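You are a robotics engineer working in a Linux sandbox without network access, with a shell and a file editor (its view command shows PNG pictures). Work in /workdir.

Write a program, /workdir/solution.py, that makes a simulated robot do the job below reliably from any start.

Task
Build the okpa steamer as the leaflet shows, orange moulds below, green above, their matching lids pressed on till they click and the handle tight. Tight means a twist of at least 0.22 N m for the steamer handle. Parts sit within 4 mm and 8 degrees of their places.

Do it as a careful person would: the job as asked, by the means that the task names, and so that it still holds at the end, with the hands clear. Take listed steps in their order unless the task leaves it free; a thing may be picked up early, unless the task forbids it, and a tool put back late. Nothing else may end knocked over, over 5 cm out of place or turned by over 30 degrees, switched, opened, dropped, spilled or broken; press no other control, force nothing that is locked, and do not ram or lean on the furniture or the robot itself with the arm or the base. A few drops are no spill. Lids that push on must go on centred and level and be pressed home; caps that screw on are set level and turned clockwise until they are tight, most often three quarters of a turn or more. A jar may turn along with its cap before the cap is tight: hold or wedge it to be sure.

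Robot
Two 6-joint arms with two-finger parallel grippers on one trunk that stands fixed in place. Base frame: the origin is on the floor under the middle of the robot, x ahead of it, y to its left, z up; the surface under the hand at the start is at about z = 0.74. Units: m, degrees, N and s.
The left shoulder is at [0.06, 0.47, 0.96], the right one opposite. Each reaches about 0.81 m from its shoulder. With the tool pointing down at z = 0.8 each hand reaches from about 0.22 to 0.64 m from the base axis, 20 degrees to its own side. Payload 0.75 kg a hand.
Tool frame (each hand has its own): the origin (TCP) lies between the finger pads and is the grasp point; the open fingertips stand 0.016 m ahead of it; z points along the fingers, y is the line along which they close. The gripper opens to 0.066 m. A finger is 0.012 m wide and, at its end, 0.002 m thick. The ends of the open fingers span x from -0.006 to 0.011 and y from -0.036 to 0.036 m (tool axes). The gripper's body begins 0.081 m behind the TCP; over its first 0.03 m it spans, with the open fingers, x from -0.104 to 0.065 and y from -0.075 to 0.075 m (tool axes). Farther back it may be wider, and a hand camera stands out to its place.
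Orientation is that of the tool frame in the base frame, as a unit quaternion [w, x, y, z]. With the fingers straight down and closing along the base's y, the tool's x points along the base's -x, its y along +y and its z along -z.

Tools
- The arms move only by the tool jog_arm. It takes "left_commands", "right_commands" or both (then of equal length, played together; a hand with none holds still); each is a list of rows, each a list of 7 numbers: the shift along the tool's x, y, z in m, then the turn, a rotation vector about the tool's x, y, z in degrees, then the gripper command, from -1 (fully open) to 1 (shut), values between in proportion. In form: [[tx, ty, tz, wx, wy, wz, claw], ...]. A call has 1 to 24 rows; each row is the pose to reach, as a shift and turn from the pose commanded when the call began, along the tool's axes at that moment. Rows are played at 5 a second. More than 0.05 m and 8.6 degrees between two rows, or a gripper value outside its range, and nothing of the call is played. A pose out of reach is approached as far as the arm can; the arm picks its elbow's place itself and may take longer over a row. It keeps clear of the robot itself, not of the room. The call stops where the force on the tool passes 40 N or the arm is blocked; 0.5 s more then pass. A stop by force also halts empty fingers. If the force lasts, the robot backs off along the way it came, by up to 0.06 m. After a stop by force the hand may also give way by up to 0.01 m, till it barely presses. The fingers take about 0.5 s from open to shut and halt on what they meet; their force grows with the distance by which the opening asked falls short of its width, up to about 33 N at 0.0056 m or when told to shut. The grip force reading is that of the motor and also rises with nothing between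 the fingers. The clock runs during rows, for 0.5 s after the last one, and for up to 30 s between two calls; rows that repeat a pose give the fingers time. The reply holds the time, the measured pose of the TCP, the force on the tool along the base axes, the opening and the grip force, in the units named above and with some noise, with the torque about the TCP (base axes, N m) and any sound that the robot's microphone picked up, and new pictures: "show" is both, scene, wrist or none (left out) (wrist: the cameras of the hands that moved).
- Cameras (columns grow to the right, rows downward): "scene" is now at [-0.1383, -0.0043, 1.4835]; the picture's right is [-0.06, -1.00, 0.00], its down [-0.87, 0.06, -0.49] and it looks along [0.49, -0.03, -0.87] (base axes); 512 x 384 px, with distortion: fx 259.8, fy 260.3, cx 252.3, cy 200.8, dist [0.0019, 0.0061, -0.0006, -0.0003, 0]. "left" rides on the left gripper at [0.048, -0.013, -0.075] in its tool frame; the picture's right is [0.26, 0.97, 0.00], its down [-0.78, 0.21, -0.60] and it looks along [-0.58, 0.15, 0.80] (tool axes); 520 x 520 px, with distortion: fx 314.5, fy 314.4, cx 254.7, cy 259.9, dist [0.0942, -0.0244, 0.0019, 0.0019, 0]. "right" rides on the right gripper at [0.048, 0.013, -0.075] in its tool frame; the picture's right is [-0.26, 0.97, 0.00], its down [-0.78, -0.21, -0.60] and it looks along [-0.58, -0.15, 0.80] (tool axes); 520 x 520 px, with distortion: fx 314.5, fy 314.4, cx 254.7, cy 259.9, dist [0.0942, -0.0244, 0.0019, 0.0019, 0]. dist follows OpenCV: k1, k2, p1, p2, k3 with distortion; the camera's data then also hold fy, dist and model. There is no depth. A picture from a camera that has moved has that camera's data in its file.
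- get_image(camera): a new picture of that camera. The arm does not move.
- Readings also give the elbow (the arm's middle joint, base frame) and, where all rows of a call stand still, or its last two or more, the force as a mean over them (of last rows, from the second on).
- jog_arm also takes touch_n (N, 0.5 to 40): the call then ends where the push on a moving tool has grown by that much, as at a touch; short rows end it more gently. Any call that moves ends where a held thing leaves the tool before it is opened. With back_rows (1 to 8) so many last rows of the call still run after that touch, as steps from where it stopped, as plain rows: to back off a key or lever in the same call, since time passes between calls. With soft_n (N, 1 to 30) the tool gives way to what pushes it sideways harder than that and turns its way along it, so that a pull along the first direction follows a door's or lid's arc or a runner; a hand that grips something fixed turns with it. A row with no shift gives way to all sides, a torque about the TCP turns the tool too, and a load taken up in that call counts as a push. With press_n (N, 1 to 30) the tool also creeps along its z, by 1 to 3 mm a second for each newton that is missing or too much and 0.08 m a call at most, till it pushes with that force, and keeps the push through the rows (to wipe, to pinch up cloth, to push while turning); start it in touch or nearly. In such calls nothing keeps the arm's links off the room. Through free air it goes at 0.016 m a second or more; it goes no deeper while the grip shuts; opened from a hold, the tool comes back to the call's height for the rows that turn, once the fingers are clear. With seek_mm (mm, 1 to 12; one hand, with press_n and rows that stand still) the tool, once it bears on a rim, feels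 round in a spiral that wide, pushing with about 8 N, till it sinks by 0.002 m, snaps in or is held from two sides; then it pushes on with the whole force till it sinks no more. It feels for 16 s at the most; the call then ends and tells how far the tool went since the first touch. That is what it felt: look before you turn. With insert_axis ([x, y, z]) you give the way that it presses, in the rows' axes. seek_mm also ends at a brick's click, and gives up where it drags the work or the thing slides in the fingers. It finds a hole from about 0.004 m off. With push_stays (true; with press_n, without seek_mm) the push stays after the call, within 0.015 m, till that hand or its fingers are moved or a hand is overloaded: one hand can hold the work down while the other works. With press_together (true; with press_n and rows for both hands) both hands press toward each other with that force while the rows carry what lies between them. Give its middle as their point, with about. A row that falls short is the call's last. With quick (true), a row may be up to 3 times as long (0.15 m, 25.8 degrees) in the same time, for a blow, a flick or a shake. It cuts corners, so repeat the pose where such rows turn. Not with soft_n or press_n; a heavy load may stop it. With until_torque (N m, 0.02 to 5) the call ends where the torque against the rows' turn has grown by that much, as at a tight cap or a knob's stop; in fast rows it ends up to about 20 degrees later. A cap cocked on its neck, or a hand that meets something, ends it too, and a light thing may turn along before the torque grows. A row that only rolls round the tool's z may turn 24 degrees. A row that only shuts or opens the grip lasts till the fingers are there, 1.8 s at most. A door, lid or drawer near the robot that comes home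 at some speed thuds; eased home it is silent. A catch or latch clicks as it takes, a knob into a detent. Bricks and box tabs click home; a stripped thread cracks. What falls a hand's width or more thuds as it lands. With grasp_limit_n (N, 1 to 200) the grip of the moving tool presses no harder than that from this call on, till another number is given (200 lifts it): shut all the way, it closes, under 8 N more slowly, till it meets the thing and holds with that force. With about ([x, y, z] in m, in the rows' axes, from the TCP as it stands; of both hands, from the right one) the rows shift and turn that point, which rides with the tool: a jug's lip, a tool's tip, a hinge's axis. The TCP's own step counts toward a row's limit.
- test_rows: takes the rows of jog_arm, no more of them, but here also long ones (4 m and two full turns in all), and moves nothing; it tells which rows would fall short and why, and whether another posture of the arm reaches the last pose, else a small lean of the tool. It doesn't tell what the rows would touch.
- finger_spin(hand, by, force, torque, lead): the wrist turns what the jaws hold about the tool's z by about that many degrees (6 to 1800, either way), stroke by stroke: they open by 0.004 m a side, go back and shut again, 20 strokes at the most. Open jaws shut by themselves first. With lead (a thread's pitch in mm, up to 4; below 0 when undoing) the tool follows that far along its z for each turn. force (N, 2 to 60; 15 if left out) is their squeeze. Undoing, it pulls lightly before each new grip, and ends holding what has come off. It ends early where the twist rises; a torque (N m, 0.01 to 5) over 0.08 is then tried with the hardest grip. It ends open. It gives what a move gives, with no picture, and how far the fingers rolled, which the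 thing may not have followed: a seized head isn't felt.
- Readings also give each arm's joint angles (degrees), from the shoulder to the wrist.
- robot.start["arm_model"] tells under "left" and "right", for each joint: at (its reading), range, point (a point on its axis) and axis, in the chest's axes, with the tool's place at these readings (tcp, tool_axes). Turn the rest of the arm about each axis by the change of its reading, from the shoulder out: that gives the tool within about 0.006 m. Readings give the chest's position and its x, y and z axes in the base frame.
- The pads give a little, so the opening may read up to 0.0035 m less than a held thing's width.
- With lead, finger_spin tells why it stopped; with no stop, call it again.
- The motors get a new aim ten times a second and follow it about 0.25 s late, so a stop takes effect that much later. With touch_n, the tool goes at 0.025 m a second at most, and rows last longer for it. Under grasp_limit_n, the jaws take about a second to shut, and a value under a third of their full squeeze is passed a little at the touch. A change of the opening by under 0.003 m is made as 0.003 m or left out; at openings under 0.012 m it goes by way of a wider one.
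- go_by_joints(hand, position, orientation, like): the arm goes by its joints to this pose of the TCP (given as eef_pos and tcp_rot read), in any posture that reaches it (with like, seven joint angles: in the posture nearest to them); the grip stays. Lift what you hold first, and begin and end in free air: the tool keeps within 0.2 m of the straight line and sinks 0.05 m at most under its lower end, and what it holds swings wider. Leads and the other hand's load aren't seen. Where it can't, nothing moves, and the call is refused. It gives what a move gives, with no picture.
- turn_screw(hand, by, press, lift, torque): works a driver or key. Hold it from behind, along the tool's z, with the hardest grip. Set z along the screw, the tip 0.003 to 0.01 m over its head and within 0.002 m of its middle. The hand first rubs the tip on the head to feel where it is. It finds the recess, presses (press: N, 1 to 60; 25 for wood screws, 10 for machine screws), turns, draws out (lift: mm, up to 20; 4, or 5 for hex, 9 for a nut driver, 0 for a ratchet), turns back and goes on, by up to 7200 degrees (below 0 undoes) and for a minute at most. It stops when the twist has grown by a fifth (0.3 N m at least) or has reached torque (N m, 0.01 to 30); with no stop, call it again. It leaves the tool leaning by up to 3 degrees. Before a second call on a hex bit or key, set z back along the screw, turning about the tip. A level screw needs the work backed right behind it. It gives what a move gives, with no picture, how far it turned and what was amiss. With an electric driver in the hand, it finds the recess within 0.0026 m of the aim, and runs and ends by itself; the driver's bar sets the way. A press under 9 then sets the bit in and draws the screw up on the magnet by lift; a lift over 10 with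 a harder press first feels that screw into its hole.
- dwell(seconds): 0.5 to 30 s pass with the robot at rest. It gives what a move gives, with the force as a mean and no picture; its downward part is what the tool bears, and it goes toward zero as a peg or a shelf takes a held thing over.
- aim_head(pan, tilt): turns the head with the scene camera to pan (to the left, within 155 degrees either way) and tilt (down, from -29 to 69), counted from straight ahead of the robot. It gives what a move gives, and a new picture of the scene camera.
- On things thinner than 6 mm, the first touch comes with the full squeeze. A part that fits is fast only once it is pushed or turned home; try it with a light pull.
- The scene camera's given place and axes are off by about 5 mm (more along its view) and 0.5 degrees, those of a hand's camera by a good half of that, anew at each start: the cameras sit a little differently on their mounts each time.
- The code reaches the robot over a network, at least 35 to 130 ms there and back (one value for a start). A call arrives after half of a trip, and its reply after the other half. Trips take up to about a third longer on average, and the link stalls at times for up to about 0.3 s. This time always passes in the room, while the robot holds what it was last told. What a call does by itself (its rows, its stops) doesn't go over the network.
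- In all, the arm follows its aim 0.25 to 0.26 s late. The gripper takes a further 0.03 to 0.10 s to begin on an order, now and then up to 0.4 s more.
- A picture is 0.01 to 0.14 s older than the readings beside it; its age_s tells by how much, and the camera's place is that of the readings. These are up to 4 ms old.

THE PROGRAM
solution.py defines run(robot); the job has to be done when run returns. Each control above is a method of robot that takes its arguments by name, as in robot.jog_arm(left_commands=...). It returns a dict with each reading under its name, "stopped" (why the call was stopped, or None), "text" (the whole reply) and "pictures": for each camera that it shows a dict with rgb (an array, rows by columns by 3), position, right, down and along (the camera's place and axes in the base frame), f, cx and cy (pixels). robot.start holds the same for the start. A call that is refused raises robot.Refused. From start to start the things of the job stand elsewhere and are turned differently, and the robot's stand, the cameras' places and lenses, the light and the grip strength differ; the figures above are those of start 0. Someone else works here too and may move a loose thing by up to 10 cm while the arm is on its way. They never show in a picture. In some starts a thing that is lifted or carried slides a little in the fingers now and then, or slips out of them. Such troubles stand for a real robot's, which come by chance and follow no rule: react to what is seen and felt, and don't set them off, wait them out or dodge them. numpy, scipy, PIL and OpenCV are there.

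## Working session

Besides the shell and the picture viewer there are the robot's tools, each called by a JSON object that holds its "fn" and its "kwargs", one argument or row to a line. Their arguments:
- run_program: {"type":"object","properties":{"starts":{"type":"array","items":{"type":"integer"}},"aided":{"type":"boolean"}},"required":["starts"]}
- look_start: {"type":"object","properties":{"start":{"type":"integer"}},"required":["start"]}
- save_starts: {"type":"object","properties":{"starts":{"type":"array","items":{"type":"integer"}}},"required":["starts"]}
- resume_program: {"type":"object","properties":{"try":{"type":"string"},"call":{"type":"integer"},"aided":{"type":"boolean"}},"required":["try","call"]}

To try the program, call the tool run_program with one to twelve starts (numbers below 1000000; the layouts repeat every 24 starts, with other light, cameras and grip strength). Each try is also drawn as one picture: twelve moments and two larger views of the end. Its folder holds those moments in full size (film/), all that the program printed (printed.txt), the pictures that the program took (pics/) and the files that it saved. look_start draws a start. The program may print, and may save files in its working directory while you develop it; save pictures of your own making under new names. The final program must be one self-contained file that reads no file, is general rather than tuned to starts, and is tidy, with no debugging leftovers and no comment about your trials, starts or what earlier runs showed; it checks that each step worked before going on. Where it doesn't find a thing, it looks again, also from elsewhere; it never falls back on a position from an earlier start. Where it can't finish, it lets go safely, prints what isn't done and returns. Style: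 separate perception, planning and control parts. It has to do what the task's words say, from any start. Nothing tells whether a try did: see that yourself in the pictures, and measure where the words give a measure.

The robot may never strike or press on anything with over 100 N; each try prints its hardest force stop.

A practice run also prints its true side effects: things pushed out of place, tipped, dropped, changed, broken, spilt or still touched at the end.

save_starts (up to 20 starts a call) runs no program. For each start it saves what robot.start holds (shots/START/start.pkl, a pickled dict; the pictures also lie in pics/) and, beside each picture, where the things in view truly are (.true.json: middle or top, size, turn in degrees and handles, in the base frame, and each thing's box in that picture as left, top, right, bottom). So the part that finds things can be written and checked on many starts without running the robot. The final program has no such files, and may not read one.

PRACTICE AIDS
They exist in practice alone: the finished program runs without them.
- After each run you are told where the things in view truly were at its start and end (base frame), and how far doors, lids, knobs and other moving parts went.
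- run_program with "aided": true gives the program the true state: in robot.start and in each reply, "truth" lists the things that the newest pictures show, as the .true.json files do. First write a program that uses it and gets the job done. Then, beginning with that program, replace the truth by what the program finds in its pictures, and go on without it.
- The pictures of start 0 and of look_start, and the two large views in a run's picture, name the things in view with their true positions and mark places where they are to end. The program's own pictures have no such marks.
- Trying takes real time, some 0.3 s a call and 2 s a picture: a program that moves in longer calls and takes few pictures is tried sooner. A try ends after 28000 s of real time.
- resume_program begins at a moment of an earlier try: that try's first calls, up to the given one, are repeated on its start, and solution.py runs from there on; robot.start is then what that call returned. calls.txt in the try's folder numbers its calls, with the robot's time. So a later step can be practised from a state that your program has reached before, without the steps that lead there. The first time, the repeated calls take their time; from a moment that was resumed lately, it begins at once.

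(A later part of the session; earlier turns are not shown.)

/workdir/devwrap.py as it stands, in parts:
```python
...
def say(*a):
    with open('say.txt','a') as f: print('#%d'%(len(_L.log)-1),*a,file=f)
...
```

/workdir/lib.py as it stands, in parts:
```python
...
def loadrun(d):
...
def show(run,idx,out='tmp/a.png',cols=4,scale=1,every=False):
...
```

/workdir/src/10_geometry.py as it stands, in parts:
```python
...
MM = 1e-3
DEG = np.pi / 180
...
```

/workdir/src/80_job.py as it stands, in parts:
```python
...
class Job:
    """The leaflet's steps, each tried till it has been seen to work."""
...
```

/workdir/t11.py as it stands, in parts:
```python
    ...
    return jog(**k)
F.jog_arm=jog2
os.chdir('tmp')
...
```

```bash
cd /workdir && sed -i "s/^F.jog_arm=jog2/F.jog_arm=jog2;ns['Arm'].push=lambda s,f,rows=3:s.send([s.aimed])/" t11.py; export OMP_NUM_THREADS=1 OPENBLAS_NUM_THREADS=1; time python t11.py 0; grep -v look tmp/say.txt | cut -c1-170 | grep -E '=====|SETB|stroke |Error|File|relay|released' | head -24
```

```text
calls 330 real 35 cpu 35
rows 2044
#46 ===== tier left 1.4
#72 released [-0.  -0.2  0.4 -0.  -0.  -0.1] True
#72 ===== orange mould left 0.2
#93 released [ 0.3 -0.1  0.4  0.  -0.1  0. ] True
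#93 ===== orange lid left 0.3
#120 released [ 0.1 -0.   0.1 -0.  -0.   0. ] True
#120 ===== spacer left 0.4
#139 released [ 0.2 -0.4  0.8 -0.1 -0.   0. ] True
#139 ===== tier right 0.1
#168 released [ 0.1 -0.3  0.2 -0.   0.  -0.2] True
#168 ===== handle right 1.7
#192 released [-0.1  0.4  0.5  0.1  0.1 -0. ]
#192 stroke 0.7392642170748355 14.999999999999998 106.7763392903082 -13.223660709691794 right
#210 stroke end z 132.5 yaw t1 139.9 t2 139.7 [456. -49.]
#226 stroke end z 132.5 yaw t1 139.9 t2 139.7 [456. -49.]
#242 stroke end z 132.5 yaw t1 139.9 t2 139.7 [456. -49.]
#258 stroke end z 132.5 yaw t1 139.9 t2 139.7 [456. -49.]
#274 stroke end z 132.5 yaw t1 139.9 t2 139.7 [456. -49.]
#290 stroke end z 132.5 yaw t1 139.9 t2 139.7 [456. -49.]
#306 stroke end z 132.5 yaw t1 139.9 t2 139.7 [456. -49.]
#322 stroke end z 132.5 yaw t1 139.9 t2 139.7 [456. -49.]
real	0m35.933s
user	0m35.049s
sys	0m0.467s
```

{"fn": "run_program", "kwargs": {
  "starts": [144,147,149,150,161],
  "aided": true
}}

```text
start 144: the program ran to its end; ended at 841 s after 367 calls; force stops 0; side effects: none; picture: runs/012_start144/film.png
truly, at the start (base frame, m): steamer foot middle [0.456, -0.049, 0.815], turned -93.0 degrees; steamer tier middle [0.504, 0.328, 0.761], turned -169.0 degrees; orange mould middle [0.285, 0.379, 0.773], turned -35.0 degrees; orange mould middle [0.318, 0.26, 0.773], turned -177.0 degrees; orange mould middle [0.285, 0.151, 0.773], turned 104.0 degrees; steamer tier middle [0.49, -0.473, 0.761], turned -4.0 degrees; green mould middle [0.336, -0.443, 0.773], turned -91.0 degrees; green mould middle [0.279, -0.354, 0.773], turned 153.0 degrees; green mould middle [0.474, -0.206, 0.773], turned -160.0 degrees; spacer tube middle [0.596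, 0.038, 0.765], turned 160.0 degrees; orange lid middle [0.59, 0.137, 0.761], turned -173.0 degrees; orange lid middle [0.484, 0.145, 0.761], turned -92.0 degrees; orange lid middle [0.398, 0.104, 0.758], turned -21.0 degrees; green lid middle [0.293, -0.122, 0.752], turned -126.0 degrees; green lid middle [0.288, 0.02, 0.752], turned 66.0 degrees; green lid middle [0.661, -0.206, 0.752], turned -21.0 degrees
truly, at the end (base frame, m): steamer foot middle [0.458, -0.047, 0.815], turned -93.0 degrees; steamer tier middle [0.458, -0.046, 0.786], turned 46.0 degrees; orange mould middle [0.285, 0.379, 0.773], turned -35.0 degrees; orange mould middle [0.318, 0.26, 0.773], turned -177.0 degrees; orange mould middle [0.443, -0.104, 0.779], turned 62.0 degrees; steamer tier middle [0.457, -0.047, 0.861], turned 45.0 degrees; green mould middle [0.336, -0.443, 0.773], turned -91.0 degrees; green mould middle [0.279, -0.354, 0.773], turned 153.0 degrees; green mould middle [0.474, -0.206, 0.773], turned -160.0 degrees; spacer tube middle [0.457, -0.046, 0.824], turned 153.0 degrees; orange lid middle [0.59, 0.137, 0.761], turned -173.0 degrees; orange lid middle [0.484, 0.145, 0.761], turned -92.0 degrees; orange lid middle [0.443, -0.104, 0.809], turned -26.0 degrees; green lid middle [0.293, -0.122, 0.752], turned -126.0 degrees; green lid middle [0.288, 0.02, 0.752], turned 66.0 degrees; green lid middle [0.661, -0.206, 0.752], turned -21.0 degrees
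calls 368 real 1183 cpu 94

start 147: the program ran to its end; ended at 676 s after 292 calls; force stops 3, the hardest at 48 N; side effects: none; picture: runs/012_start147/film.png
truly, at the start (base frame, m): steamer foot middle [0.509, 0.075, 0.815], turned -5.0 degrees; steamer tier middle [0.507, 0.488, 0.761], turned 73.0 degrees; orange mould middle [0.29, 0.55, 0.764], turned -83.0 degrees; orange mould middle [0.307, 0.367, 0.773], turned -90.0 degrees; orange mould middle [0.582, 0.225, 0.773], turned -156.0 degrees; steamer tier middle [0.528, -0.271, 0.761], turned -88.0 degrees; green mould middle [0.331, -0.459, 0.764], turned -174.0 degrees; green mould middle [0.335, -0.249, 0.773], turned -88.0 degrees; green mould middle [0.333, -0.161, 0.773], turned -88.0 degrees; spacer tube middle [0.502, 0.3, 0.774], turned 134.0 degrees; orange lid middle [0.308, 0.015, 0.752], turned -70.0 degrees; orange lid middle [0.311, 0.285, 0.761], turned -158.0 degrees; orange lid middle [0.32, 0.11, 0.752], turned 136.0 degrees; green lid middle [0.615, -0.111, 0.761], turned 52.0 degrees; green lid middle [0.297, -0.081, 0.757], turned -76.0 degrees; green lid middle [0.459, -0.123, 0.761], turned 105.0 degrees
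truly, at the end (base frame, m): steamer foot middle [0.51, 0.084, 0.815], turned -5.0 degrees; steamer tier middle [0.51, 0.084, 0.787], turned -57.0 degrees; orange mould middle [0.552, 0.014, 0.798], turned 73.0 degrees; orange mould middle [0.307, 0.367, 0.773], turned -90.0 degrees; orange mould middle [0.582, 0.225, 0.773], turned -156.0 degrees; steamer tier middle [0.528, -0.271, 0.761], turned -88.0 degrees; green mould middle [0.331, -0.459, 0.764], turned -174.0 degrees; green mould middle [0.335, -0.249, 0.773], turned -88.0 degrees; green mould middle [0.333, -0.161, 0.773], turned -88.0 degrees; spacer tube middle [0.502, 0.3, 0.774], turned 134.0 degrees; orange lid middle [0.547, -0.168, 0.763], turned -52.0 degrees; orange lid middle [0.59, 0.002, 0.754], turned -170.0 degrees; orange lid middle [0.553, 0.013, 0.828], turned 129.0 degrees; green lid middle [0.615, -0.111, 0.761], turned 52.0 degrees; green lid middle [0.297, -0.081, 0.757], turned -76.0 degrees; green lid middle [0.459, -0.123, 0.761], turned 105.0 degrees
EXC Unfinished('orange lid: the orange lid cannot be gripped')
calls 293 real 1125 cpu 114

start 149: the program ran to its end; ended at 663 s after 323 calls; force stops 0; side effects: none; picture: runs/012_start149/film.png
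truly, at the start (base frame, m): steamer foot middle [0.494, 0.027, 0.815], turned 96.0 degrees; steamer tier middle [0.546, 0.443, 0.761], turned 180.0 degrees; orange mould middle [0.327, 0.458, 0.77], turned -45.0 degrees; orange mould middle [0.323, 0.07, 0.764], turned -2.0 degrees; orange mould middle [0.347, 0.306, 0.773], turned -57.0 degrees; steamer tier middle [0.67, -0.352, 0.761], turned -54.0 degrees; green mould middle [0.371, -0.441, 0.773], turned -16.0 degrees; green mould middle [0.393, -0.313, 0.773], turned -83.0 degrees; green mould middle [0.329, -0.204, 0.77], turned -167.0 degrees; spacer tube middle [0.412, 0.48, 0.765], turned -171.0 degrees; orange lid middle [0.617, 0.176, 0.761], turned 9.0 degrees; orange lid middle [0.529, 0.197, 0.761], turned -90.0 degrees; orange lid middle [0.443, 0.197, 0.761], turned -90.0 degrees; green lid middle [0.568, -0.176, 0.761], turned -80.0 degrees; green lid middle [0.316, -0.077, 0.752], turned 99.0 degrees; green lid middle [0.465, -0.184, 0.761], turned -83.0 degrees
truly, at the end (base frame, m): steamer foot middle [0.495, 0.028, 0.815], turned 96.0 degrees; steamer tier middle [0.546, 0.443, 0.761], turned 180.0 degrees; orange mould middle [0.327, 0.458, 0.77], turned -45.0 degrees; orange mould middle [0.46, 0.076, 0.777], turned -151.0 degrees; orange mould middle [0.347, 0.306, 0.773], turned -57.0 degrees; steamer tier middle [0.495, 0.028, 0.787], turned 37.0 degrees; green mould middle [0.371, -0.441, 0.773], turned -16.0 degrees; green mould middle [0.393, -0.313, 0.773], turned -83.0 degrees; green mould middle [0.329, -0.204, 0.77], turned -167.0 degrees; spacer tube middle [0.412, 0.48, 0.765], turned -171.0 degrees; orange lid middle [0.517, 0.069, 0.788], turned -34.0 degrees; orange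 lid middle [0.431, 0.129, 0.752], turned -105.0 degrees; orange lid middle [0.46, 0.077, 0.807], turned 125.0 degrees; green lid middle [0.568, -0.176, 0.761], turned -80.0 degrees; green lid middle [0.316, -0.077, 0.752], turned 99.0 degrees; green lid middle [0.465, -0.184, 0.761], turned -83.0 degrees
solution.py:1507: RuntimeWarning: invalid value encountered in arccos
  say('approach',part.kind,arm.side,'lean %.0f'%(np.arccos(-grip[2,2])/DEG),'moved',mm(change))
EXC Unfinished('orange lid: the orange lid does not sit right')
calls 324 real 1172 cpu 107

start 150: the program ran to its end; ended at 868 s after 400 calls; force stops 2, the hardest at 44 N; side effects: none; picture: runs/012_start150/film.png
truly, at the start (base frame, m): steamer foot middle [0.469, -0.016, 0.815], turned -80.0 degrees; steamer tier middle [0.491, 0.363, 0.761], turned -77.0 degrees; orange mould middle [0.314, 0.418, 0.768], turned -7.0 degrees; orange mould middle [0.287, 0.295, 0.773], turned -67.0 degrees; orange mould middle [0.283, 0.208, 0.773], turned -23.0 degrees; steamer tier middle [0.455, -0.433, 0.761], turned -89.0 degrees; green mould middle [0.29, -0.502, 0.764], turned -140.0 degrees; green mould middle [0.422, -0.224, 0.773], turned -31.0 degrees; green mould middle [0.297, -0.111, 0.764], turned 164.0 degrees; spacer tube middle [0.289, 0.073, 0.765], turned -148.0 degrees; orange lid middle [0.597, 0.153, 0.761], turned 6.0 degrees; orange lid middle [0.45, 0.141, 0.761], turned -24.0 degrees; orange lid middle [0.305, -0.019, 0.752], turned -144.0 degrees; green lid middle [0.562, -0.215, 0.761], turned 94.0 degrees; green lid middle [0.338, -0.234, 0.761], turned -170.0 degrees; green lid middle [0.662, -0.132, 0.752], turned 138.0 degrees
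truly, at the end (base frame, m): steamer foot middle [0.472, -0.019, 0.815], turned -80.0 degrees; steamer tier middle [0.491, 0.363, 0.761], turned -77.0 degrees; orange mould middle [0.314, 0.418, 0.768], turned -7.0 degrees; orange mould middle [0.287, 0.295, 0.773], turned -67.0 degrees; orange mould middle [0.422, -0.068, 0.798], turned -153.0 degrees; steamer tier middle [0.472, -0.019, 0.787], turned 149.0 degrees; green mould middle [0.29, -0.502, 0.764], turned -140.0 degrees; green mould middle [0.422, -0.224, 0.773], turned -31.0 degrees; green mould middle [0.297, -0.111, 0.764], turned 164.0 degrees; spacer tube middle [0.289, 0.073, 0.765], turned -148.0 degrees; orange lid middle [0.432, -0.138, 0.752], turned -95.0 degrees; orange lid middle [0.547, -0.14, 0.752], turned 4.0 degrees; orange lid middle [0.421, -0.069, 0.828], turned -139.0 degrees; green lid middle [0.562, -0.215, 0.761], turned 94.0 degrees; green lid middle [0.338, -0.234, 0.761], turned -170.0 degrees; green lid middle [0.662, -0.132, 0.752], turned 138.0 degrees
solution.py:1507: RuntimeWarning: invalid value encountered in arccos
  say('approach',part.kind,arm.side,'lean %.0f'%(np.arccos(-grip[2,2])/DEG),'moved',mm(change))
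EXC Unfinished('orange lid: the orange lid is not where it was')
calls 401 real 1450 cpu 138

start 161: the program ran to its end; ended at 366 s after 131 calls; force stops 0; side effects: none; picture: runs/012_start161/film.png
truly, at the start (base frame, m): steamer foot middle [0.525, -0.148, 0.815], turned -84.0 degrees; steamer tier middle [0.565, 0.203, 0.761], turned -13.0 degrees; orange mould middle [0.307, 0.158, 0.77], turned -159.0 degrees; orange mould middle [0.369, -0.148, 0.764], turned 53.0 degrees; orange mould middle [0.391, 0.309, 0.764], turned -148.0 degrees; steamer tier middle [0.633, -0.556, 0.761], turned -176.0 degrees; green mould middle [0.423, -0.369, 0.773], turned 149.0 degrees; green mould middle [0.523, -0.325, 0.769], turned -129.0 degrees; green mould middle [0.422, -0.488, 0.773], turned 144.0 degrees; spacer tube middle [0.3, 0.265, 0.765], turned -134.0 degrees; orange lid middle [0.579, 0.017, 0.761], turned -179.0 degrees; orange lid middle [0.403, 0.137, 0.761], turned -112.0 degrees; orange lid middle [0.325, 0.001, 0.761], turned 145.0 degrees; green lid middle [0.695, -0.277, 0.752], turned -14.0 degrees; green lid middle [0.333, -0.282, 0.752], turned 71.0 degrees; green lid middle [0.764, -0.397, 0.752], turned -136.0 degrees
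truly, at the end (base frame, m): steamer foot middle [0.525, -0.148, 0.815], turned -84.0 degrees; steamer tier middle [0.565, 0.203, 0.761], turned -13.0 degrees; orange mould middle [0.307, 0.158, 0.77], turned -159.0 degrees; orange mould middle [0.369, -0.148, 0.764], turned 53.0 degrees; orange mould middle [0.391, 0.309, 0.764], turned -148.0 degrees; steamer tier middle [0.278, -0.421, 0.753], turned -90.0 degrees; green mould middle [0.423, -0.369, 0.773], turned 149.0 degrees; green mould middle [0.524, -0.325, 0.769], turned -128.0 degrees; green mould middle [0.422, -0.488, 0.773], turned 144.0 degrees; spacer tube middle [0.3, 0.265, 0.765], turned -134.0 degrees; orange lid middle [0.579, 0.017, 0.761], turned -179.0 degrees; orange lid middle [0.403, 0.137, 0.761], turned -112.0 degrees; orange lid middle [0.325, 0.001, 0.761], turned 145.0 degrees; green lid middle [0.695, -0.277, 0.752], turned -14.0 degrees; green lid middle [0.333, -0.282, 0.752], turned 71.0 degrees; green lid middle [0.764, -0.397, 0.752], turned -136.0 degrees
EXC Unfinished('tier: the tier cannot be gripped')
calls 132 real 597 cpu 103
```

```bash
cd /workdir
sed -n '/===== orange mould/,$p' runs/012_start144/say.txt | grep -v '  look' | sed "s/\[*['\"]*\(left\|right\) joints allow[^]]*\]['\"]*,* *//g" | cut -c1-190 | grep -v ' turn ' | head -90
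```

```text
#69 ===== orange mould right 1.2
#80 find_again orange mould [[0.29, 0.376, 0.748], [0.322, 0.258, 0.749], [0.289, 0.146, 0.746]] was [0.29 0.15 0.74]
#80 SETBACK Setback('the orange mould is not where it was')
#80 ===== orange mould right 0.8
#82 approach orange mould right lean 25 moved [-1.3  2.4  1.8 -0.2 -0.5  0. ]
#86 pick err [-0.2 -1.2 -1.  -0.3  0.1 -0. ]
#87 width 0.0524
#89 grip change [-0.7  0.1 -0.5 -0.  -0.2  0. ] True
#96 hover [ -1.    0.1 149.3   0.1  -0.1   0. ]
#100 entry [-0.5  0.3 26.3  0.2  0.1 -0. ] [-0.4  0.4 26.1  0.2 -0.1 -0. ]
#101 entered [-1.1  0.2 12.3  0.   0.2 -0. ] 0.0129
#102 down [-0.4  1.3 -0.1  0.2 -0.1 -0. ]
#103 pushed 2.0 [-0.6  1.  -0.4  0.2 -0.  -0. ] [0.0, -1.0, 4.7] 0.0524 []
#105 seen [-1.7  0.5  0.   0.1  0.2  0. ]
#108 released [-1.3  0.2  0.5 -0.   0.2  0. ] True
#108 ===== orange lid right 0.2
#113 approach orange lid right lean 15 moved [-0.2 -0.1  0.2  0.   0.2  0.1]
#115 pick err [ 0.8 -1.2 -0.3 -0.2 -0.  -0.1]
#116 width 0.016
#118 grip change [-0.5  0.9 -0.7 -2.1  0.1  0.6] True
#123 hover [ -2.7  -1.1 107.6   0.2   0.4  -0. ]
#126 entry [-0.7  0.2 11.2  0.1  0.   0. ] [-0.9 -0.1 10.7 -0.1  0.   0. ]
#127 entered [-1.3 -0.7  1.2 -0.2  0.1  0. ] 0
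#127 down [-1.3 -0.7  1.2 -0.2  0.1  0. ]
#128 pushed 4 [-1.9 -1.6 -0.8 -0.3  0.2  0. ] [0.7, 0.7, 7.1] 0.016 []
#129 pushed 8 [-2.1 -2.5 -1.8 -0.4  0.2  0. ] [-0.4, 0.0, 9.3] 0.016 []
#130 pushed 12 [-2.5 -2.8 -2.3 -0.4  0.4 -0. ] [-2.3, -1.3, 12.9] 0.016 []
#131 pushed 16 [-2.5 -3.1 -2.9 -0.7  0.6  0. ] [-1.9, 1.0, 17.7] 0.016 []
#132 pushed 20 [-3.7 -3.6 -4.  -0.8  0.8  0. ] [-1.7, -0.5, 18.3] 0.016 ['heard: snap']
#133 pushed 24 [-4.2 -3.7 -4.3 -0.9  1.  -0. ] [0.1, 1.1, 21.0] 0.0164 []
#134 pushed 28 [-4.8 -3.7 -4.8 -1.   1.1 -0. ] [2.1, 3.3, 26.3] 0.0164 []
#135 pushed 32 [-5.1 -3.7 -5.2 -1.   1.1  0. ] [5.1, 8.8, 31.1] 0.0164 []
#136 pushed 36 [-6.3 -3.5 -5.5 -1.1  1.3 -0. ] [3.6, 4.2, 33.0] 0.0164 []
#138 seen [-1.8 -1.1 -2.6  3.  -1.8  0. ]
#141 released [-2.1 -0.7 -2.   2.4 -1.   0. ] True
#141 ===== spacer left 0.4
#144 approach spacer left lean 40 moved [-1.5  0.1  1.   0.2 -0.  -0. ]
#146 pick err [-0.3  0.3  0.5  0.4 -0.1 -0.1]
#147 width 0.0206
#149 grip change [-0.7 -0.1 -0.3  0.2 -0.5 -0.1] True
#154 hover [  0.   -0.9 106.1  -0.1   0.1   0. ]
#156 entry [-0.3 -0.2 97.9 -0.2  0.   0. ] [-0.2 -0.2 97.5 -0.2  0.1  0. ]
#157 entered [-0.2 -0.2 84.3 -0.1  0.   0. ] 0.084
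#158 down [ 0.4  1.1  1.1  0.2 -0.4  0. ]
#159 pushed 2 [ 0.6  1.   1.  -0.  -0.2 -0. ] [-2.0, 3.7, 7.1] 0.0206 []
#161 seen [-0.  -0.5  0.4  0.2 -0.3  0. ]
#164 released [ 0.2 -0.5 -0.4 -0.  -0.1 -0. ] True
#164 ===== tier right 0.1
#167 approach tier right lean 15 moved [-0.6  0.6  0.4  0.2  0.2 -0.1]
#169 pick err [ 1.2  0.4  0.2 -0.  -0.1  0.1]
#170 width 0.024
#172 grip change [-0.2  0.2  0.   0.1 -0.5  0.6] True
#178 hover [-0.1 -2.9 55.2 -0.1  0.1  0.7]
#181 entry [ 0.7  0.1 48.8  0.  -0.   0.1] [ 0.7  0.  48.9  0.  -0.   0.1]
#182 entered [ 0.5  1.3 35.7  0.3 -0.4  0.1] 0.033999999999999996
#183 down [ 1.6  1.9  2.6  0.5 -0.6 -0.1]
#184 pushed 2 [ 1.2  1.5  1.1  0.4 -0.5 -0.1] [1.1, 2.4, 5.2] 0.024 []
#186 seen [-1.  -0.8  1.4 -1.   0.7 -0.2]
#189 released [-1.1 -0.4  1.1  0.1 -0.1  0.5] True
#189 ===== handle right 1.5
#192 approach handle right lean 60 moved [ 0.8 -0.2  0.6 -0.1 -0.  -0.2]
#194 pick err [ 0.5  0.1  0.7  0.1 -0.1 -0.2]
#195 width 0.0344
#197 grip change [-0.2  0.4 -0.3 -0.2 -0.1 -0.3] True
#204 hover [ 0.8 -2.7 31.5 -0.6 -0.4  0. ]
#210 entry [-0.2 -0.7 22.4 -0.  -0.  -0. ] [-0.1 -0.8 22.5 -0.1 -0.1  0. ]
#211 entered [ 1.9  1.3 17.  -0.1 -1.   0. ] 0.009
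#213 pushed [-5.3  2.3 21.8  0.7  1.4 -0. ] [-1.0, -1.4, -4.7] []
#214 pushed [-9.   3.5 18.   1.7  2.9 -0. ] [4.4, 9.3, -1.0] []
#215 pushed [-9.4  3.8 17.9  2.6  3.6 -0. ] [0.2, -1.7, 2.5] []
#216 seen [-9.6  3.3 17.9  2.7  3.6  0. ]
#220 released [-0.9  8.7 38.4  0.9 -0.2 -0. ]
#220 stroke 0.826530679674552 20.0 106.12489557534974 -13.87510442465025 right
#240 stroke end z 170.1 yaw t1 -104.7 t2 134.6 [460.65 -52.47]
#261 stroke end z 170.0 yaw t1 -104.5 t2 134.7 [460.75 -52.44]
#277 stroke end z 170.0 yaw t1 -104.5 t2 134.7 [460.76 -52.27]
#293 stroke end z 169.9 yaw t1 -104.6 t2 134.6 [460.72 -52.24]
#309 stroke end z 169.9 yaw t1 -104.6 t2 134.5 [460.69 -52.18]
#328 stroke end z 169.9 yaw t1 -104.4 t2 134.6 [460.75 -52.21]
#344 stroke end z 169.9 yaw t1 -104.4 t2 134.6 [460.84 -52.06]
#360 stroke end z 169.8 yaw t1 -104.4 t2 134.6 [461.01 -52.22]
```

View /workdir/runs/012_start144/film.png

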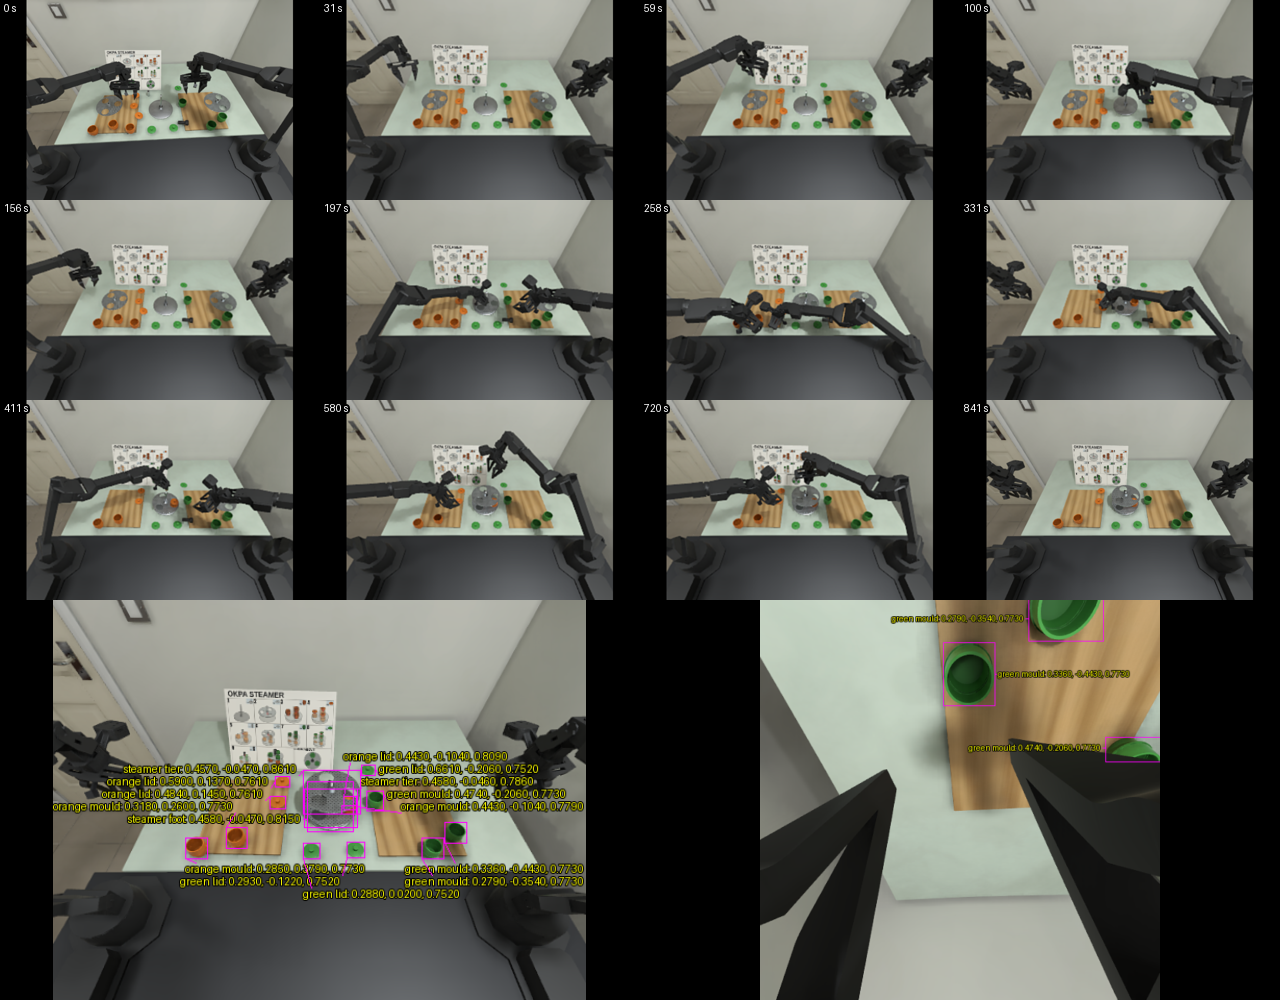

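```bash
cd /workdir && cat > sv.sh <<'E'
#!/bin/bash
# sv.sh run from to [grep -v pattern]
f=$(ls -d /workdir/runs/$1*|head -1)/say.txt
awk -v a=${2:-0} -v b=${3:-99999} '{n=substr($1,2)+0; if($1 !~ /^#/ || (n>=a && n<=b)) print}' $f | grep -vE "${4:-  look .*\[\] }" | sed -E "s/['\"]?(left|right) joints allow[^]]*\]['\"]?,? ?//g; s/  +/ /g; s/\[ /[/g" | cut -c1-${W:-200}
E
chmod +x sv.sh; ./sv.sh 012_start147 40 175 | head -70
```

```text
#46 missing []
#46 ===== tier left 1.5
#49 approach tier left lean 35 moved [0. -0.9 0.7 -0.1 -0.5 -0.5]
#53 pick err [-1.2 -0.7 -0. -0. 0.1 -0.2]
#54 width 0.025
#56 grip change [0.3 -0. 1. -1.1 -1. -2.7] True
#61 hover [0.8 1.2 134. 0.3 0.1 1.4]
#64 entry [0. 0.1 123.4 0.1 -0. -0.1] [-0.6 0.1 123.6 0.3 -0.1 0.5]
#65 entered [-0.4 1.1 109.2 0. -0. 0. ] 0.109
#66 down [1.4 0.6 0.7 0. -0.4 -0. ]
#67 pushed 2 [1.5 0.9 0.1 -0.2 -0.2 0.2] [1.5, -0.5, 4.8] 0.0244 []
#69 seen [-0.1 -0. -0.8 0.2 -0.5 1.5]
#72 released [-1.1 0.5 0.2 0.3 -0.1 1.2] True
#72 ===== orange mould left 1.3
#75 approach orange mould left lean 45 moved [0.7 -0. 0.7 -0. 0.1 -0. ]
#78 pick err [0.5 -0.2 -0.4 0. -0. 0.1]
#79 width 0.052
#81 grip change [-0.7 0.1 -0.8 -0.1 -0.1 -0.1] True
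#88 hover [-0.1 -1. 147.2 0. 0. 0. ]
#91 entry [-0.2 1. 26.5 0.4 -0.1 0. ] [-0.3 1.3 26.4 0.4 -0.1 -0. ]
#92 entered [0.4 0.7 13.1 0.1 -0.3 -0. ] 0.0129
#93 down [1.3 -0.5 2.3 -0.1 -0.4 -0. ]
#94 pushed 2.0 [0.8 -1.4 1.2 -0.6 -0. -0. ] [-5.2, 8.3, 5.0] 0.052 []
#96 seen [1.3 -1.6 1.5 -0.5 -0.2 -0. ]
#99 released [0.8 -1.4 1.4 -0.5 0. 0. ] True
#99 ===== orange lid right 0.6
#105 approach orange lid right lean 25 moved [0.4 1.1 -0.1 -0.1 0.5 0. ]
#108 pick err [0.8 0.2 -0.8 0. 0.2 -0.1]
#109 width 0.0164
#111 grip change [0.3 0.1 -0.2 -0.2 -0.2 0.1] True
#114 hover [1.5 -0.4 110. -0.1 0.1 -0. ]
#117 entry [0.3 1. 10.6 0.1 0.1 -0. ] [-1.9 1.6 -24.4 -0.4 -0.4 -0. ]
#120 entry [-0.4 0.6 9.7 0. -0. 0. ] [2.3 -0.6 44.1 0.5 0.5 0. ]
#126 entry [0. 0.6 10.4 0.2 0. -0. ] [-0.2 0.4 10. 0.2 0. -0. ]
#127 entered [-1.5 -0.8 -1.1 -0.2 0.3 -0. ] 0
#127 down [-1.5 -0.8 -1.1 -0.2 0.3 -0. ]
#128 pushed 4 [-1.2 -0.4 -2.5 -0.3 -0.1 -0. ] [-4.5, -5.3, 7.1] 0.0165 []
#129 pushed 8 [-2.4 -1.6 -3.2 -0.7 0.2 -0. ] [2.4, 1.4, 10.8] 0.0165 []
#130 pushed 12 [-3.5 -2.1 -3.4 -0.7 0.3 -0. ] [1.6, 2.7, 12.0] 0.0165 []
#131 pushed 16 [-4.7 -2.2 -3.8 -0.9 0.4 0. ] [-2.0, -1.8, 15.7] 0.0165 []
#132 pushed 20 [-5.7 -2. -4. -1.2 0.7 0. ] [3.2, 4.8, 18.3] 0.0165 []
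#133 pushed 24 [-7.4 -2.3 -5.1 -1.6 1. -0. ] [-5.3, -4.6, 20.6] 0.0164 ['heard: snap']
#134 pushed 28 [-7.9 -2. -5.4 -1.6 1.1 -0. ] [3.9, 5.9, 24.6] 0.0164 []
#135 STOPPED right ['stops so far: 1, the hardest at 40 N', 'stopped in row 3 (right hand): the force on the tool passed its limit at 40 N (the readings are from after the stop); the commanded pose is
#135 pushed 32 [-7.1 -2.9 -4. -1.6 0.8 0. ] [3.2, 3.4, 3.3] 0.0164 ['stops so far: 1, the hardest at 40 N', 'stopped in row 3 (right hand): the force on the tool passed its limit at 40 N (the readings
#136 pushed 36 [-8.3 -2.6 -3.9 -1.7 1. 0. ] [-5.5, -6.0, 4.5] 0.0164 ['stops so far: 1, the hardest at 40 N']
#138 look ['l', 'r'] [('orange mould', 0)] 4
#138 seen [16.4 27. 62. 10.1 -7.6 0. ]
#141 look ['l', 'r'] [('orange lid', 0)] 4
#141 released [3.7 -17.5 28.4 10.1 -7.6 -0. ] False
#141 SETBACK Setback('the orange lid does not sit right')
#144 ===== orange lid left 7.4
#149 relay 4.138847216365675 right [0.4 -0.04 0.74]
#153 look ['r'] [('orange lid', 0)] 1
#161 find_again orange lid [[0.312, 0.281, 0.749], None, [0.308, 0.012, 0.739]] was [0.52 0.04 0.74]
#161 SETBACK Setback('the orange lid is not where it was')
#163 ===== orange lid left 0.8
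#167 approach orange lid left lean 25 moved [-0.7 -0.2 -0.2 -0.1 0.1 0. ]
#170 pick err [-0.5 -0.3 0.6 -0.1 -0.1 -0. ]
#171 width 0.0163
#173 grip change [0.1 0.1 -0.2 -0.2 -0. 0.1] True
 File "solution.py", line 1828, in run
 try: _main(_L)
 ~~~~~^^^^
 File "solution.py", line 1758, in experiment
 job.install('orange lid',[Seat(m,pose(p=UP*.0412),.007,1.2*MM,36) for m in ms])
 ~~~~~~~~~~~^^^^^^^^^^^^^^^^^^^^^^^^^^^^^^^^^^^^^^^^^^^^^^^^^^^^^^^^^^^^^^^^^^^^
 File "solution.py", line 1741, in install
 raise Unfinished(f"{kind}: {failure}") from None
<run_path>.Unfinished: orange lid: the orange lid cannot be gripped
```

```bash
cd /workdir && echo 149; W=150 ./sv.sh 012_start149 72 190 'pushed|pick err|width|  look .*\[\] |^ ' | head -42; echo 150;  W=150 ./sv.sh 012_start150 72 150 'pick err|width|  look .*\[\] |^ ' | head -40; echo 161; W=150 ./sv.sh 012_start161 0 150 'pushed|pick err|width|  look .*\[\] |^ '| head -30
```

```text
149
#73 released [-0.2 0.2 1.2 -0.2 -0.1 -0.9] True
#73 ===== orange mould left 0.3
#77 approach orange mould left lean 15 moved [0.9 -0.3 0.7 0.1 -0. -0. ]
#82 grip change [-1. 0.2 -0.3 -0.1 -0.2 0.1] True
#86 hover [-0.4 0.3 150.8 -0. -0.2 -0. ]
#89 entry [0.3 0.1 27. -0. -0.1 -0. ] [0.4 0.2 26.9 0.1 -0.3 0. ]
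#90 entered [-0.2 -0.3 12.9 -0.2 -0.1 0. ] 0.0129
#91 down [0.2 -0.3 0.5 -0.1 -0. 0. ]
#94 seen [-0.5 -0.3 0.1 -0.1 -0.1 0. ]
#97 released [-0.6 -0.3 0.6 -0. 0.6 0. ] True
#97 ===== orange lid left 0.2
#99 approach orange lid left lean 15 moved [-0.5 0.6 1.2 -0.4 0.1 -0. ]
#104 grip change [-0.4 -0.2 -1. 0.8 0.1 -0.2] True
#106 hover [0.4 0.4 108.4 -0.2 0.5 -0. ]
#109 entry [1. -0.2 10.5 -0.1 -0.1 -0. ] [0.5 -0. 10. -0.1 -0.6 -0. ]
#110 entered [0.4 -0.9 0.9 -0.1 -0.1 -0. ] 0
#110 down [0.4 -0.9 0.9 -0.1 -0.1 -0. ]
#121 seen [11.2 15.1 -14. -2.1 -1.9 0. ]
#124 look ['r', 'l'] [('orange mould', 0)] 4
#124 released [6.6 13.3 -14. -2.3 -1.9 -0. ] True
#124 SETBACK Setback('the orange lid does not sit right')
#124 ===== orange lid left 0.7
#126 approach orange lid left lean 15 moved [-1.3 0.7 0.6 -0. -0. -0. ]
#129 SETBACK Setback('the orange lid is not in the grip')
#131 ===== orange lid left 0.8
#133 look ['l'] [('orange lid', 0)] 2
#139 find_again orange lid [[0.622, 0.183, 0.747], [0.468, 0.208, 0.747], [0.467, 0.084, 0.794]] was [0.53 0.2 0.74]
#139 SETBACK Setback('the orange lid is not where it was')
#141 ===== orange lid left 0.6
#143 approach orange lid left lean 15 moved [0.2 0.3 0.4 -0. 0. -0. ]
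#148 grip change [0.1 0.1 -0.5 -0.1 0.4 0. ] True
#150 hover [0.2 0.7 106.5 -0.1 -0.1 0. ]
#157 entry [3.1 -1.9 18.2 -0.6 -0.8 -0. ] [2.5 -1.5 19.2 -0.7 -0.5 -0. ]
#163 entry [3.5 -3. 18.7 -0.9 -0.9 0. ] [2.8 -2.4 19. -0.7 -0.8 -0. ]
#169 entry [2.5 -2.6 17.6 -0.7 -0.7 0. ] [0.9 -1.3 -28.5 -1.6 -1.9 0. ]
#175 entry [-6.9 5.7 -5.7 1.6 1.9 -0. ] [0.1 0. -27.2 -1.2 -4.2 -0. ]
#176 entered [-8.7 5.1 -20.2 1.7 1.9 -0. ] 0
#176 down [-8.7 5.1 -20.2 1.7 1.9 -0. ]
#187 seen [1.6 -0.9 -25.6 -7.6 -5.3 -0. ]
#190 released [1.5 -1.1 -27.4 -2.6 -2.6 -0. ] True
#190 SETBACK Setback('the orange lid does not sit right')
#190 ===== orange lid left 1.3
150
#72 seen [-0.2 1.1 1.7 -0.3 0.8 5.8]
#75 released [-0.6 0.7 1.7 0. -0.1 6.3] True
#75 SETBACK Setback('the tier does not sit right')
#75 ===== tier left 1.6
#81 approach tier left lean 35 moved [-0.3 0.6 0.5 0.1 -0.1 0.4]
#86 grip change [-0.7 -0.3 -0.5 0.4 0.4 0.3] True
#89 hover [2.3 -2.1 135.3 -0.6 -0.6 0.7]
#93 entry [-0.4 -0.2 121.6 0. 0.1 -0.2] [-0.3 -0.6 121.3 0.1 0.1 0.1]
#94 entered [-0.2 -0.3 109.2 -0.2 0. 0.3] 0.109
#95 down [1.3 -2.2 3.5 -0.5 -0.4 0.2]
#96 pushed 2 [1.1 -1.8 2.4 -0.4 -0.4 0.1] [1.1, -1.2, 5.4] 0.0242 []
#98 seen [-0.3 0.1 1.4 0.5 0.3 2.6]
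#101 released [-0.9 -0. 1.3 0.5 0.1 2.9] True
#101 ===== orange mould left 1.5
#104 approach orange mould left lean 45 moved [-0.1 0. -0.2 0. -0.3 0. ]
#109 grip change [1.2 0.3 -0.6 -0.2 0.3 -0.2] True
#113 hover [1.2 1.5 149.6 0.2 -0. -0. ]
#117 entry [0.6 -0.7 27. -0.1 -0.3 -0. ] [0.7 -0.5 27. -0.1 -0.2 -0. ]
#118 entered [1.4 -0.1 13.9 -0.1 -0.3 -0. ] 0.0129
#119 down [1.5 0.3 0.8 0.1 -0.3 -0. ]
#120 pushed 2.0 [0.8 -1.1 1. -0.4 0. -0. ] [2.8, -4.5, 3.2] 0.0517 []
#122 seen [0.4 -1.5 1.3 -0.5 0. -0. ]
#125 released [0. -0.9 1.4 0.2 0. -0. ] True
#125 ===== orange lid right 0.2
#131 approach orange lid right lean 15 moved [0.2 0.4 -0.5 -0. -0. -0. ]
#136 grip change [-0.1 -0. -0.2 -0.1 0.2 0. ] True
#139 hover [1.3 -0.2 104.4 -0.4 -0.1 -0. ]
#142 look ['l', 'r'] [('orange lid', 0)] 4
#142 entry [-0.3 0.3 10.4 0.1 0.1 -0. ] [-0.3 0.3 10.1 -0. 0.1 -0. ]
#143 entered [-0.5 0.2 -0.5 0.1 0. -0. ] 0
#143 down [-0.5 0.2 -0.5 0.1 0. -0. ]
#144 pushed 4 [-0.7 -0.8 -1.3 -0.3 -0.1 0. ] [0.3, -0.7, 4.7] 0.0163 []
#145 pushed 8 [-1.7 -1.9 -2.2 -0.5 0.2 0. ] [-3.9, -2.8, 9.8] 0.0163 []
#146 pushed 12 [-1.9 -2. -2.5 -0.6 0.2 0. ] [-2.2, -2.3, 13.2] 0.0163 []
#147 pushed 16 [-1.8 -2.2 -2.7 -0.7 0.1 -0. ] [1.1, 3.1, 16.3] 0.0163 []
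#148 pushed 20 [-1.8 -2.4 -2.9 -0.9 -0. -0. ] [2.0, 1.5, 19.4] 0.0163 []
#149 pushed 24 [-3. -2.8 -4.3 -1. 0.2 -0. ] [-0.1, 0.1, 20.0] 0.0163 ['heard: snap']
#150 pushed 28 [-3.8 -3.2 -6.5 -1.2 0.3 -0. ] [6.1, 7.9, 23.3] 0.0163 []
<run_path>.Unfinished: orange lid: the orange lid is not where it was

161
#46 missing ['green lid']
#46 ===== tier right 1.4
#49 approach tier right lean 35 moved [-0.5 0.3 0.3 0.1 0.2 -0.2]
#54 grip change [-0. 0.1 -0. -0.1 -1.8 -0.4] True
#58 hover [0.6 0.3 130.7 -0.6 0.8 -0.6]
#61 entry [-0.3 -0.2 121.3 0.1 0.2 -0.1] [0.4 -0.5 121.2 0. 0.4 -0.5]
#62 entered [3.5 2. 116.2 0.7 -0.9 -0.3] 0.109
#66 entry [-0.2 0.3 121.7 0.2 -0. 0. ] [-0. -0. 121.6 0.1 0.1 -0.1]
#67 entered [2.9 1.3 116.2 0.5 -0.6 -0.2] 0.109
#71 entry [-0.2 0.5 122.5 0.2 0. 0. ] [-0.1 0.5 122.5 0.2 0.2 -0.1]
#72 entered [2.5 1.4 116.2 0.6 -0.6 -0.2] 0.109
#75 entry [0.5 -0.6 122.7 0.1 0. -0.4] [0.5 -0.7 122.6 0. 0.2 -0.4]
#76 entered [2.5 1.1 116.5 0.4 -0.6 -0.1] 0.109
#77 SETBACK BadGrip('the tier does not go into its seat')
#87 entry [2.7 0.2 17.3 0.1 -0.4 -0.3] [2.8 -0.2 17.2 -0.1 -0.4 -0.3]
#88 entered [0.4 1.5 6.4 0.8 -0.5 0.4] 0.003000000000000001
#89 down [1.4 2.5 3.8 0.9 -0.6 0.5]
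#92 look ['r'] [('tier', 0)] 1
#92 seen [1.4 2.6 3.4 0.7 -0.5 0.5]
#95 look ['r'] [('tier', 0)] 1
#95 released [1.5 2.8 3.7 0.8 -0.6 0.6] False
#95 ===== tier right 2.2
#98 look ['r'] [('tier', 0)] 1
#107 find_again tier [[0.567, 0.203, 0.749], None] was [0.28 -0.42 0.74]
#107 SETBACK Setback('the tier is not where it was')
#109 ===== tier left inf
#111 relay inf None None
#111 SETBACK Setback('the tier cannot be gripped')
#113 ===== tier left inf
#115 relay inf None None
```

```bash
cd /workdir && cat > sh.py <<'E'
from lib import *
a=sys.argv
show(a[1],[int(x) for x in a[2].split(',')],cols=int(a[3]) if len(a)>3 else 4,scale=float(a[4]) if len(a)>4 else .75)
log,notes=loadrun(a[1])
for n in notes:
    if n[1]=='fit' and str(n[0]) in a[2].split(','): print(n[0],n[2][0],n[4],'held'*n[5],'q %.2f sh %.2f'%(n[6],n[7]),np.round(np.r_[n[8][:3]/MM,n[8][3:]/DEG],1),'chi %.0f'%n[9])
E
python sh.py 012_start147 114,117,120,126
```

```text
114 l foot  q 0.84 sh 0.53 [ 0.1  0.3 -1.6  0.3  0.  -0. ] chi 1
114 l tier  q 0.71 sh 0.83 [ 0.5  0.6 -0.5 -1.1  0.   0.8] chi 5
114 l orange mould  q 0.75 sh 0.88 [-0.4  0.4 -0.6  0.5  0.5 -0. ] chi 1
114 l orange lid held q 0.78 sh 0.77 [11.2 -9.6 -2.9 -0.1  0.3 -0. ] chi 10
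114 r foot  q 0.78 sh 0.20 [-0.2 -1.   0.3  0.8 -0.7 -0. ] chi 3
114 r tier  q 0.85 sh 0.33 [ 1.  -0.1 -0.3  0.1 -0.2  0.4] chi 1
114 r orange mould  q 0.99 sh 0.26 [-0.3  0.5  0.8  0.9 -1.3  0. ] chi 0
114 r orange lid held q 0.87 sh 0.65 [-0.2 -0.   0.  -0.2  0.1  0. ] chi 0
117 l foot  q 0.85 sh 0.53 [ 0.6 -0.5 -0.8  0.3 -0.1 -0. ] chi 1
117 l tier  q 0.71 sh 0.80 [ 0.2  0.3 -0.  -0.6 -0.3  0.4] chi 2
117 l orange mould  q 0.72 sh 0.66 [-3.8  3.6  1.7  1.8  1.8 -0. ] chi 5
117 l orange lid held q 0.64 sh 0.69 [ -2.    0.4 -34.7  -0.6  -0.7   0. ] chi 569
117 r tier  q 0.79 sh 0.24 [ 0.1  0.2  0.8  0.   0.5 -0.5] chi 3
120 l foot  q 0.86 sh 0.53 [ 0.1  0.  -0.6  0.4 -0.  -0. ] chi 1
120 l tier  q 0.71 sh 0.80 [-0.2  0.6  0.2 -0.6 -0.2  0.3] chi 2
120 l orange mould  q 0.76 sh 0.62 [-0.4  0.1  0.4 -0.3 -0.3  0. ] chi 0
120 l orange lid held q 0.81 sh 1.00 [10.1 -8.4 30.   0.3  0.5  0. ] chi 419
120 r tier  q 0.59 sh 0.36 [ 0.1 -0.3  0.5  0.2 -0.  -0.8] chi 3
120 r orange mould  q 0.79 sh 0.43 [-0.4  0.3 -0.3  0.   0.3 -0. ] chi 0
120 r orange lid held q 0.71 sh 0.75 [-7.8  7.7  4.3  0.2  0.  -0. ] chi 7
126 l foot  q 0.84 sh 0.53 [ 0.  -0.8 -0.8  0.2 -0.  -0. ] chi 1
126 l tier  q 0.68 sh 0.80 [ 0.1  0.1 -0.4 -0.5 -0.1  0.4] chi 1
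126 l orange mould  q 0.74 sh 0.65 [-2.3  2.  -0.5  2.4  2.2 -0. ] chi 5
126 l orange lid held q 0.56 sh 0.70 [ -2.4   1.8 -34.3  -0.5  -1.4  -0. ] chi 613
126 r tier  q 0.84 sh 0.22 [ 0.2 -0.3  0.3  0.   0.2 -0.5] chi 1
126 r orange mould  q 0.78 sh 0.51 [ 1.1  0.9  1.7  1.3 -2.  -0. ] chi 21
126 r orange lid held q 0.62 sh 0.65 [-0.1  0.1 -0.1 -0.1 -0.1 -0. ] chi 0
```

View /workdir/tmp/a.png

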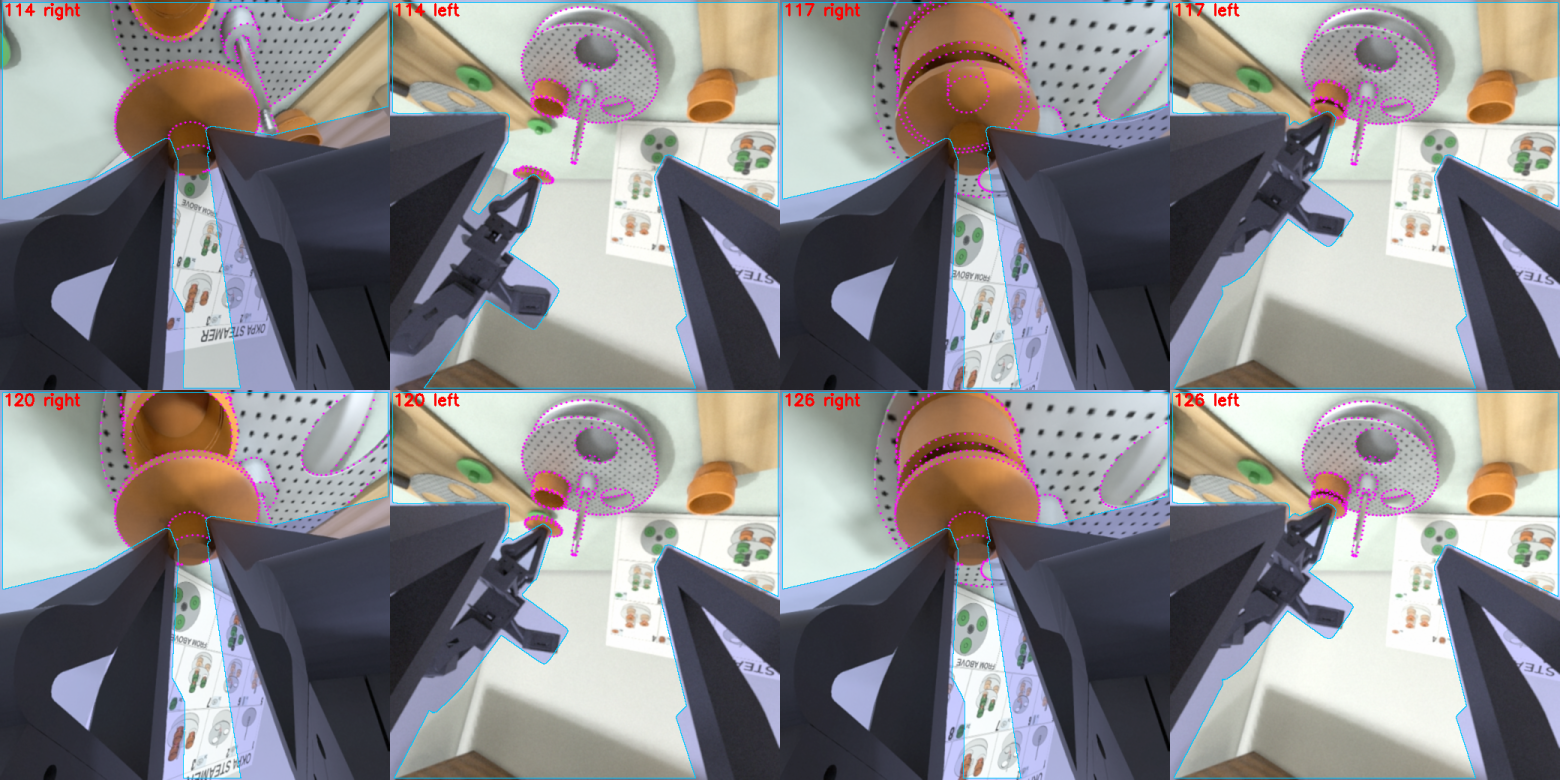

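```bash
cd /workdir && python sh.py 012_start161 61,66 4 .75 && mv tmp/a.png tmp/b.png; python sh.py 012_start144 210,216 4 .75; python - <<'E'
import cv2,numpy as np
a=cv2.imread('/workdir/tmp/a.png');b=cv2.imread('/workdir/tmp/b.png');cv2.imwrite('/workdir/tmp/a.png',np.vstack([b,a]))
E
./sv.sh 012_start144 69 76 xxx
```

```text
61 l foot  q 0.77 sh 0.88 [ 1.1 -1.2 -1.9 -0.7 -0.8  0. ] chi 4
61 l tier held q 0.81 sh 0.80 [ 1.1 -0.8 -0.4 -0.6  0.4 -1.4] chi 5
61 r tier held q 0.75 sh 0.53 [ 2.   1.4 -1.  -0.1 -0.2 -0. ] chi 8
66 l foot  q 0.74 sh 0.86 [ 1.3 -1.3 -2.2 -0.6 -0.8  0. ] chi 4
66 l tier held q 0.78 sh 0.80 [ 0.4 -0.5 -0.  -0.4  0.3 -0.9] chi 2
66 r tier held q 0.76 sh 0.53 [ 1.   0.7 -0.5 -0.1  0.1  0.2] chi 3
210 l foot  q 0.73 sh 0.43 [ 0.2  0.2 -0.3  1.4 -0.2  0. ] chi 6
210 l tier  q 0.69 sh 0.79 [ 0.3 -0.7  0.2 -0.8  0.9  0.5] chi 7
210 l tier  q 0.72 sh 0.99 [ 0.2 -0.5 -0.3  0.  -0.  -1.8] chi 6
210 l orange mould  q 0.62 sh 0.37 [ 2.6 -7.4 -5.9  0.3 -0.3  0. ] chi 4
210 l orange lid  q 0.83 sh 0.59 [  7.3 -19.9  -6.1  -0.7   0.8   0. ] chi 8
210 l handle held q 0.95 sh 0.40 [ 0.2 -0.7  0.4 -1.8 -1.4 -0. ] chi 0
210 r tier  q 0.82 sh 0.42 [-0.4  0.4  0.  -0.3 -0.1  0.3] chi 1
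210 r handle held q 0.66 sh 0.80 [-0.  -0.1 -0.1 -0.   0.1 -0. ] chi 0
216 l foot  q 0.73 sh 0.39 [ 0.4  0.1 -0.2  1.1 -0.2  0. ] chi 3
216 l tier  q 0.69 sh 0.79 [ 0.6 -0.5  0.4 -0.7  0.8  0.6] chi 6
216 l tier  q 0.69 sh 0.99 [ 0.5 -0.5 -0.4 -0.2  0.1 -1.1] chi 3
216 l orange mould  q 0.64 sh 0.37 [ 2.2 -6.6 -6.6  2.5  0.8  0. ] chi 4
216 l orange lid  q 0.73 sh 0.57 [  4.1 -11.9  -2.8  -0.1   1.7   0. ] chi 10
216 l handle held q 0.92 sh 0.39 [ 1.2 -2.5  0.1 -2.5 -1.4  0.1] chi 1
216 r tier  q 0.78 sh 0.37 [ 1.   1.9  0.5 -1.5  0.9  2.3] chi 26
216 r handle held q 0.63 sh 0.80 [ 0.1 -0.  -0.1  0.1 -0.  -0. ] chi 0
#69 look ['r', 'l'] [] 2
#69 released [-0.5 0.1 0.8 0.3 0.1 1. ] True
#69 ===== orange mould right 1.2
#74 look ['r'] [('orange mould', 0)] 3
```

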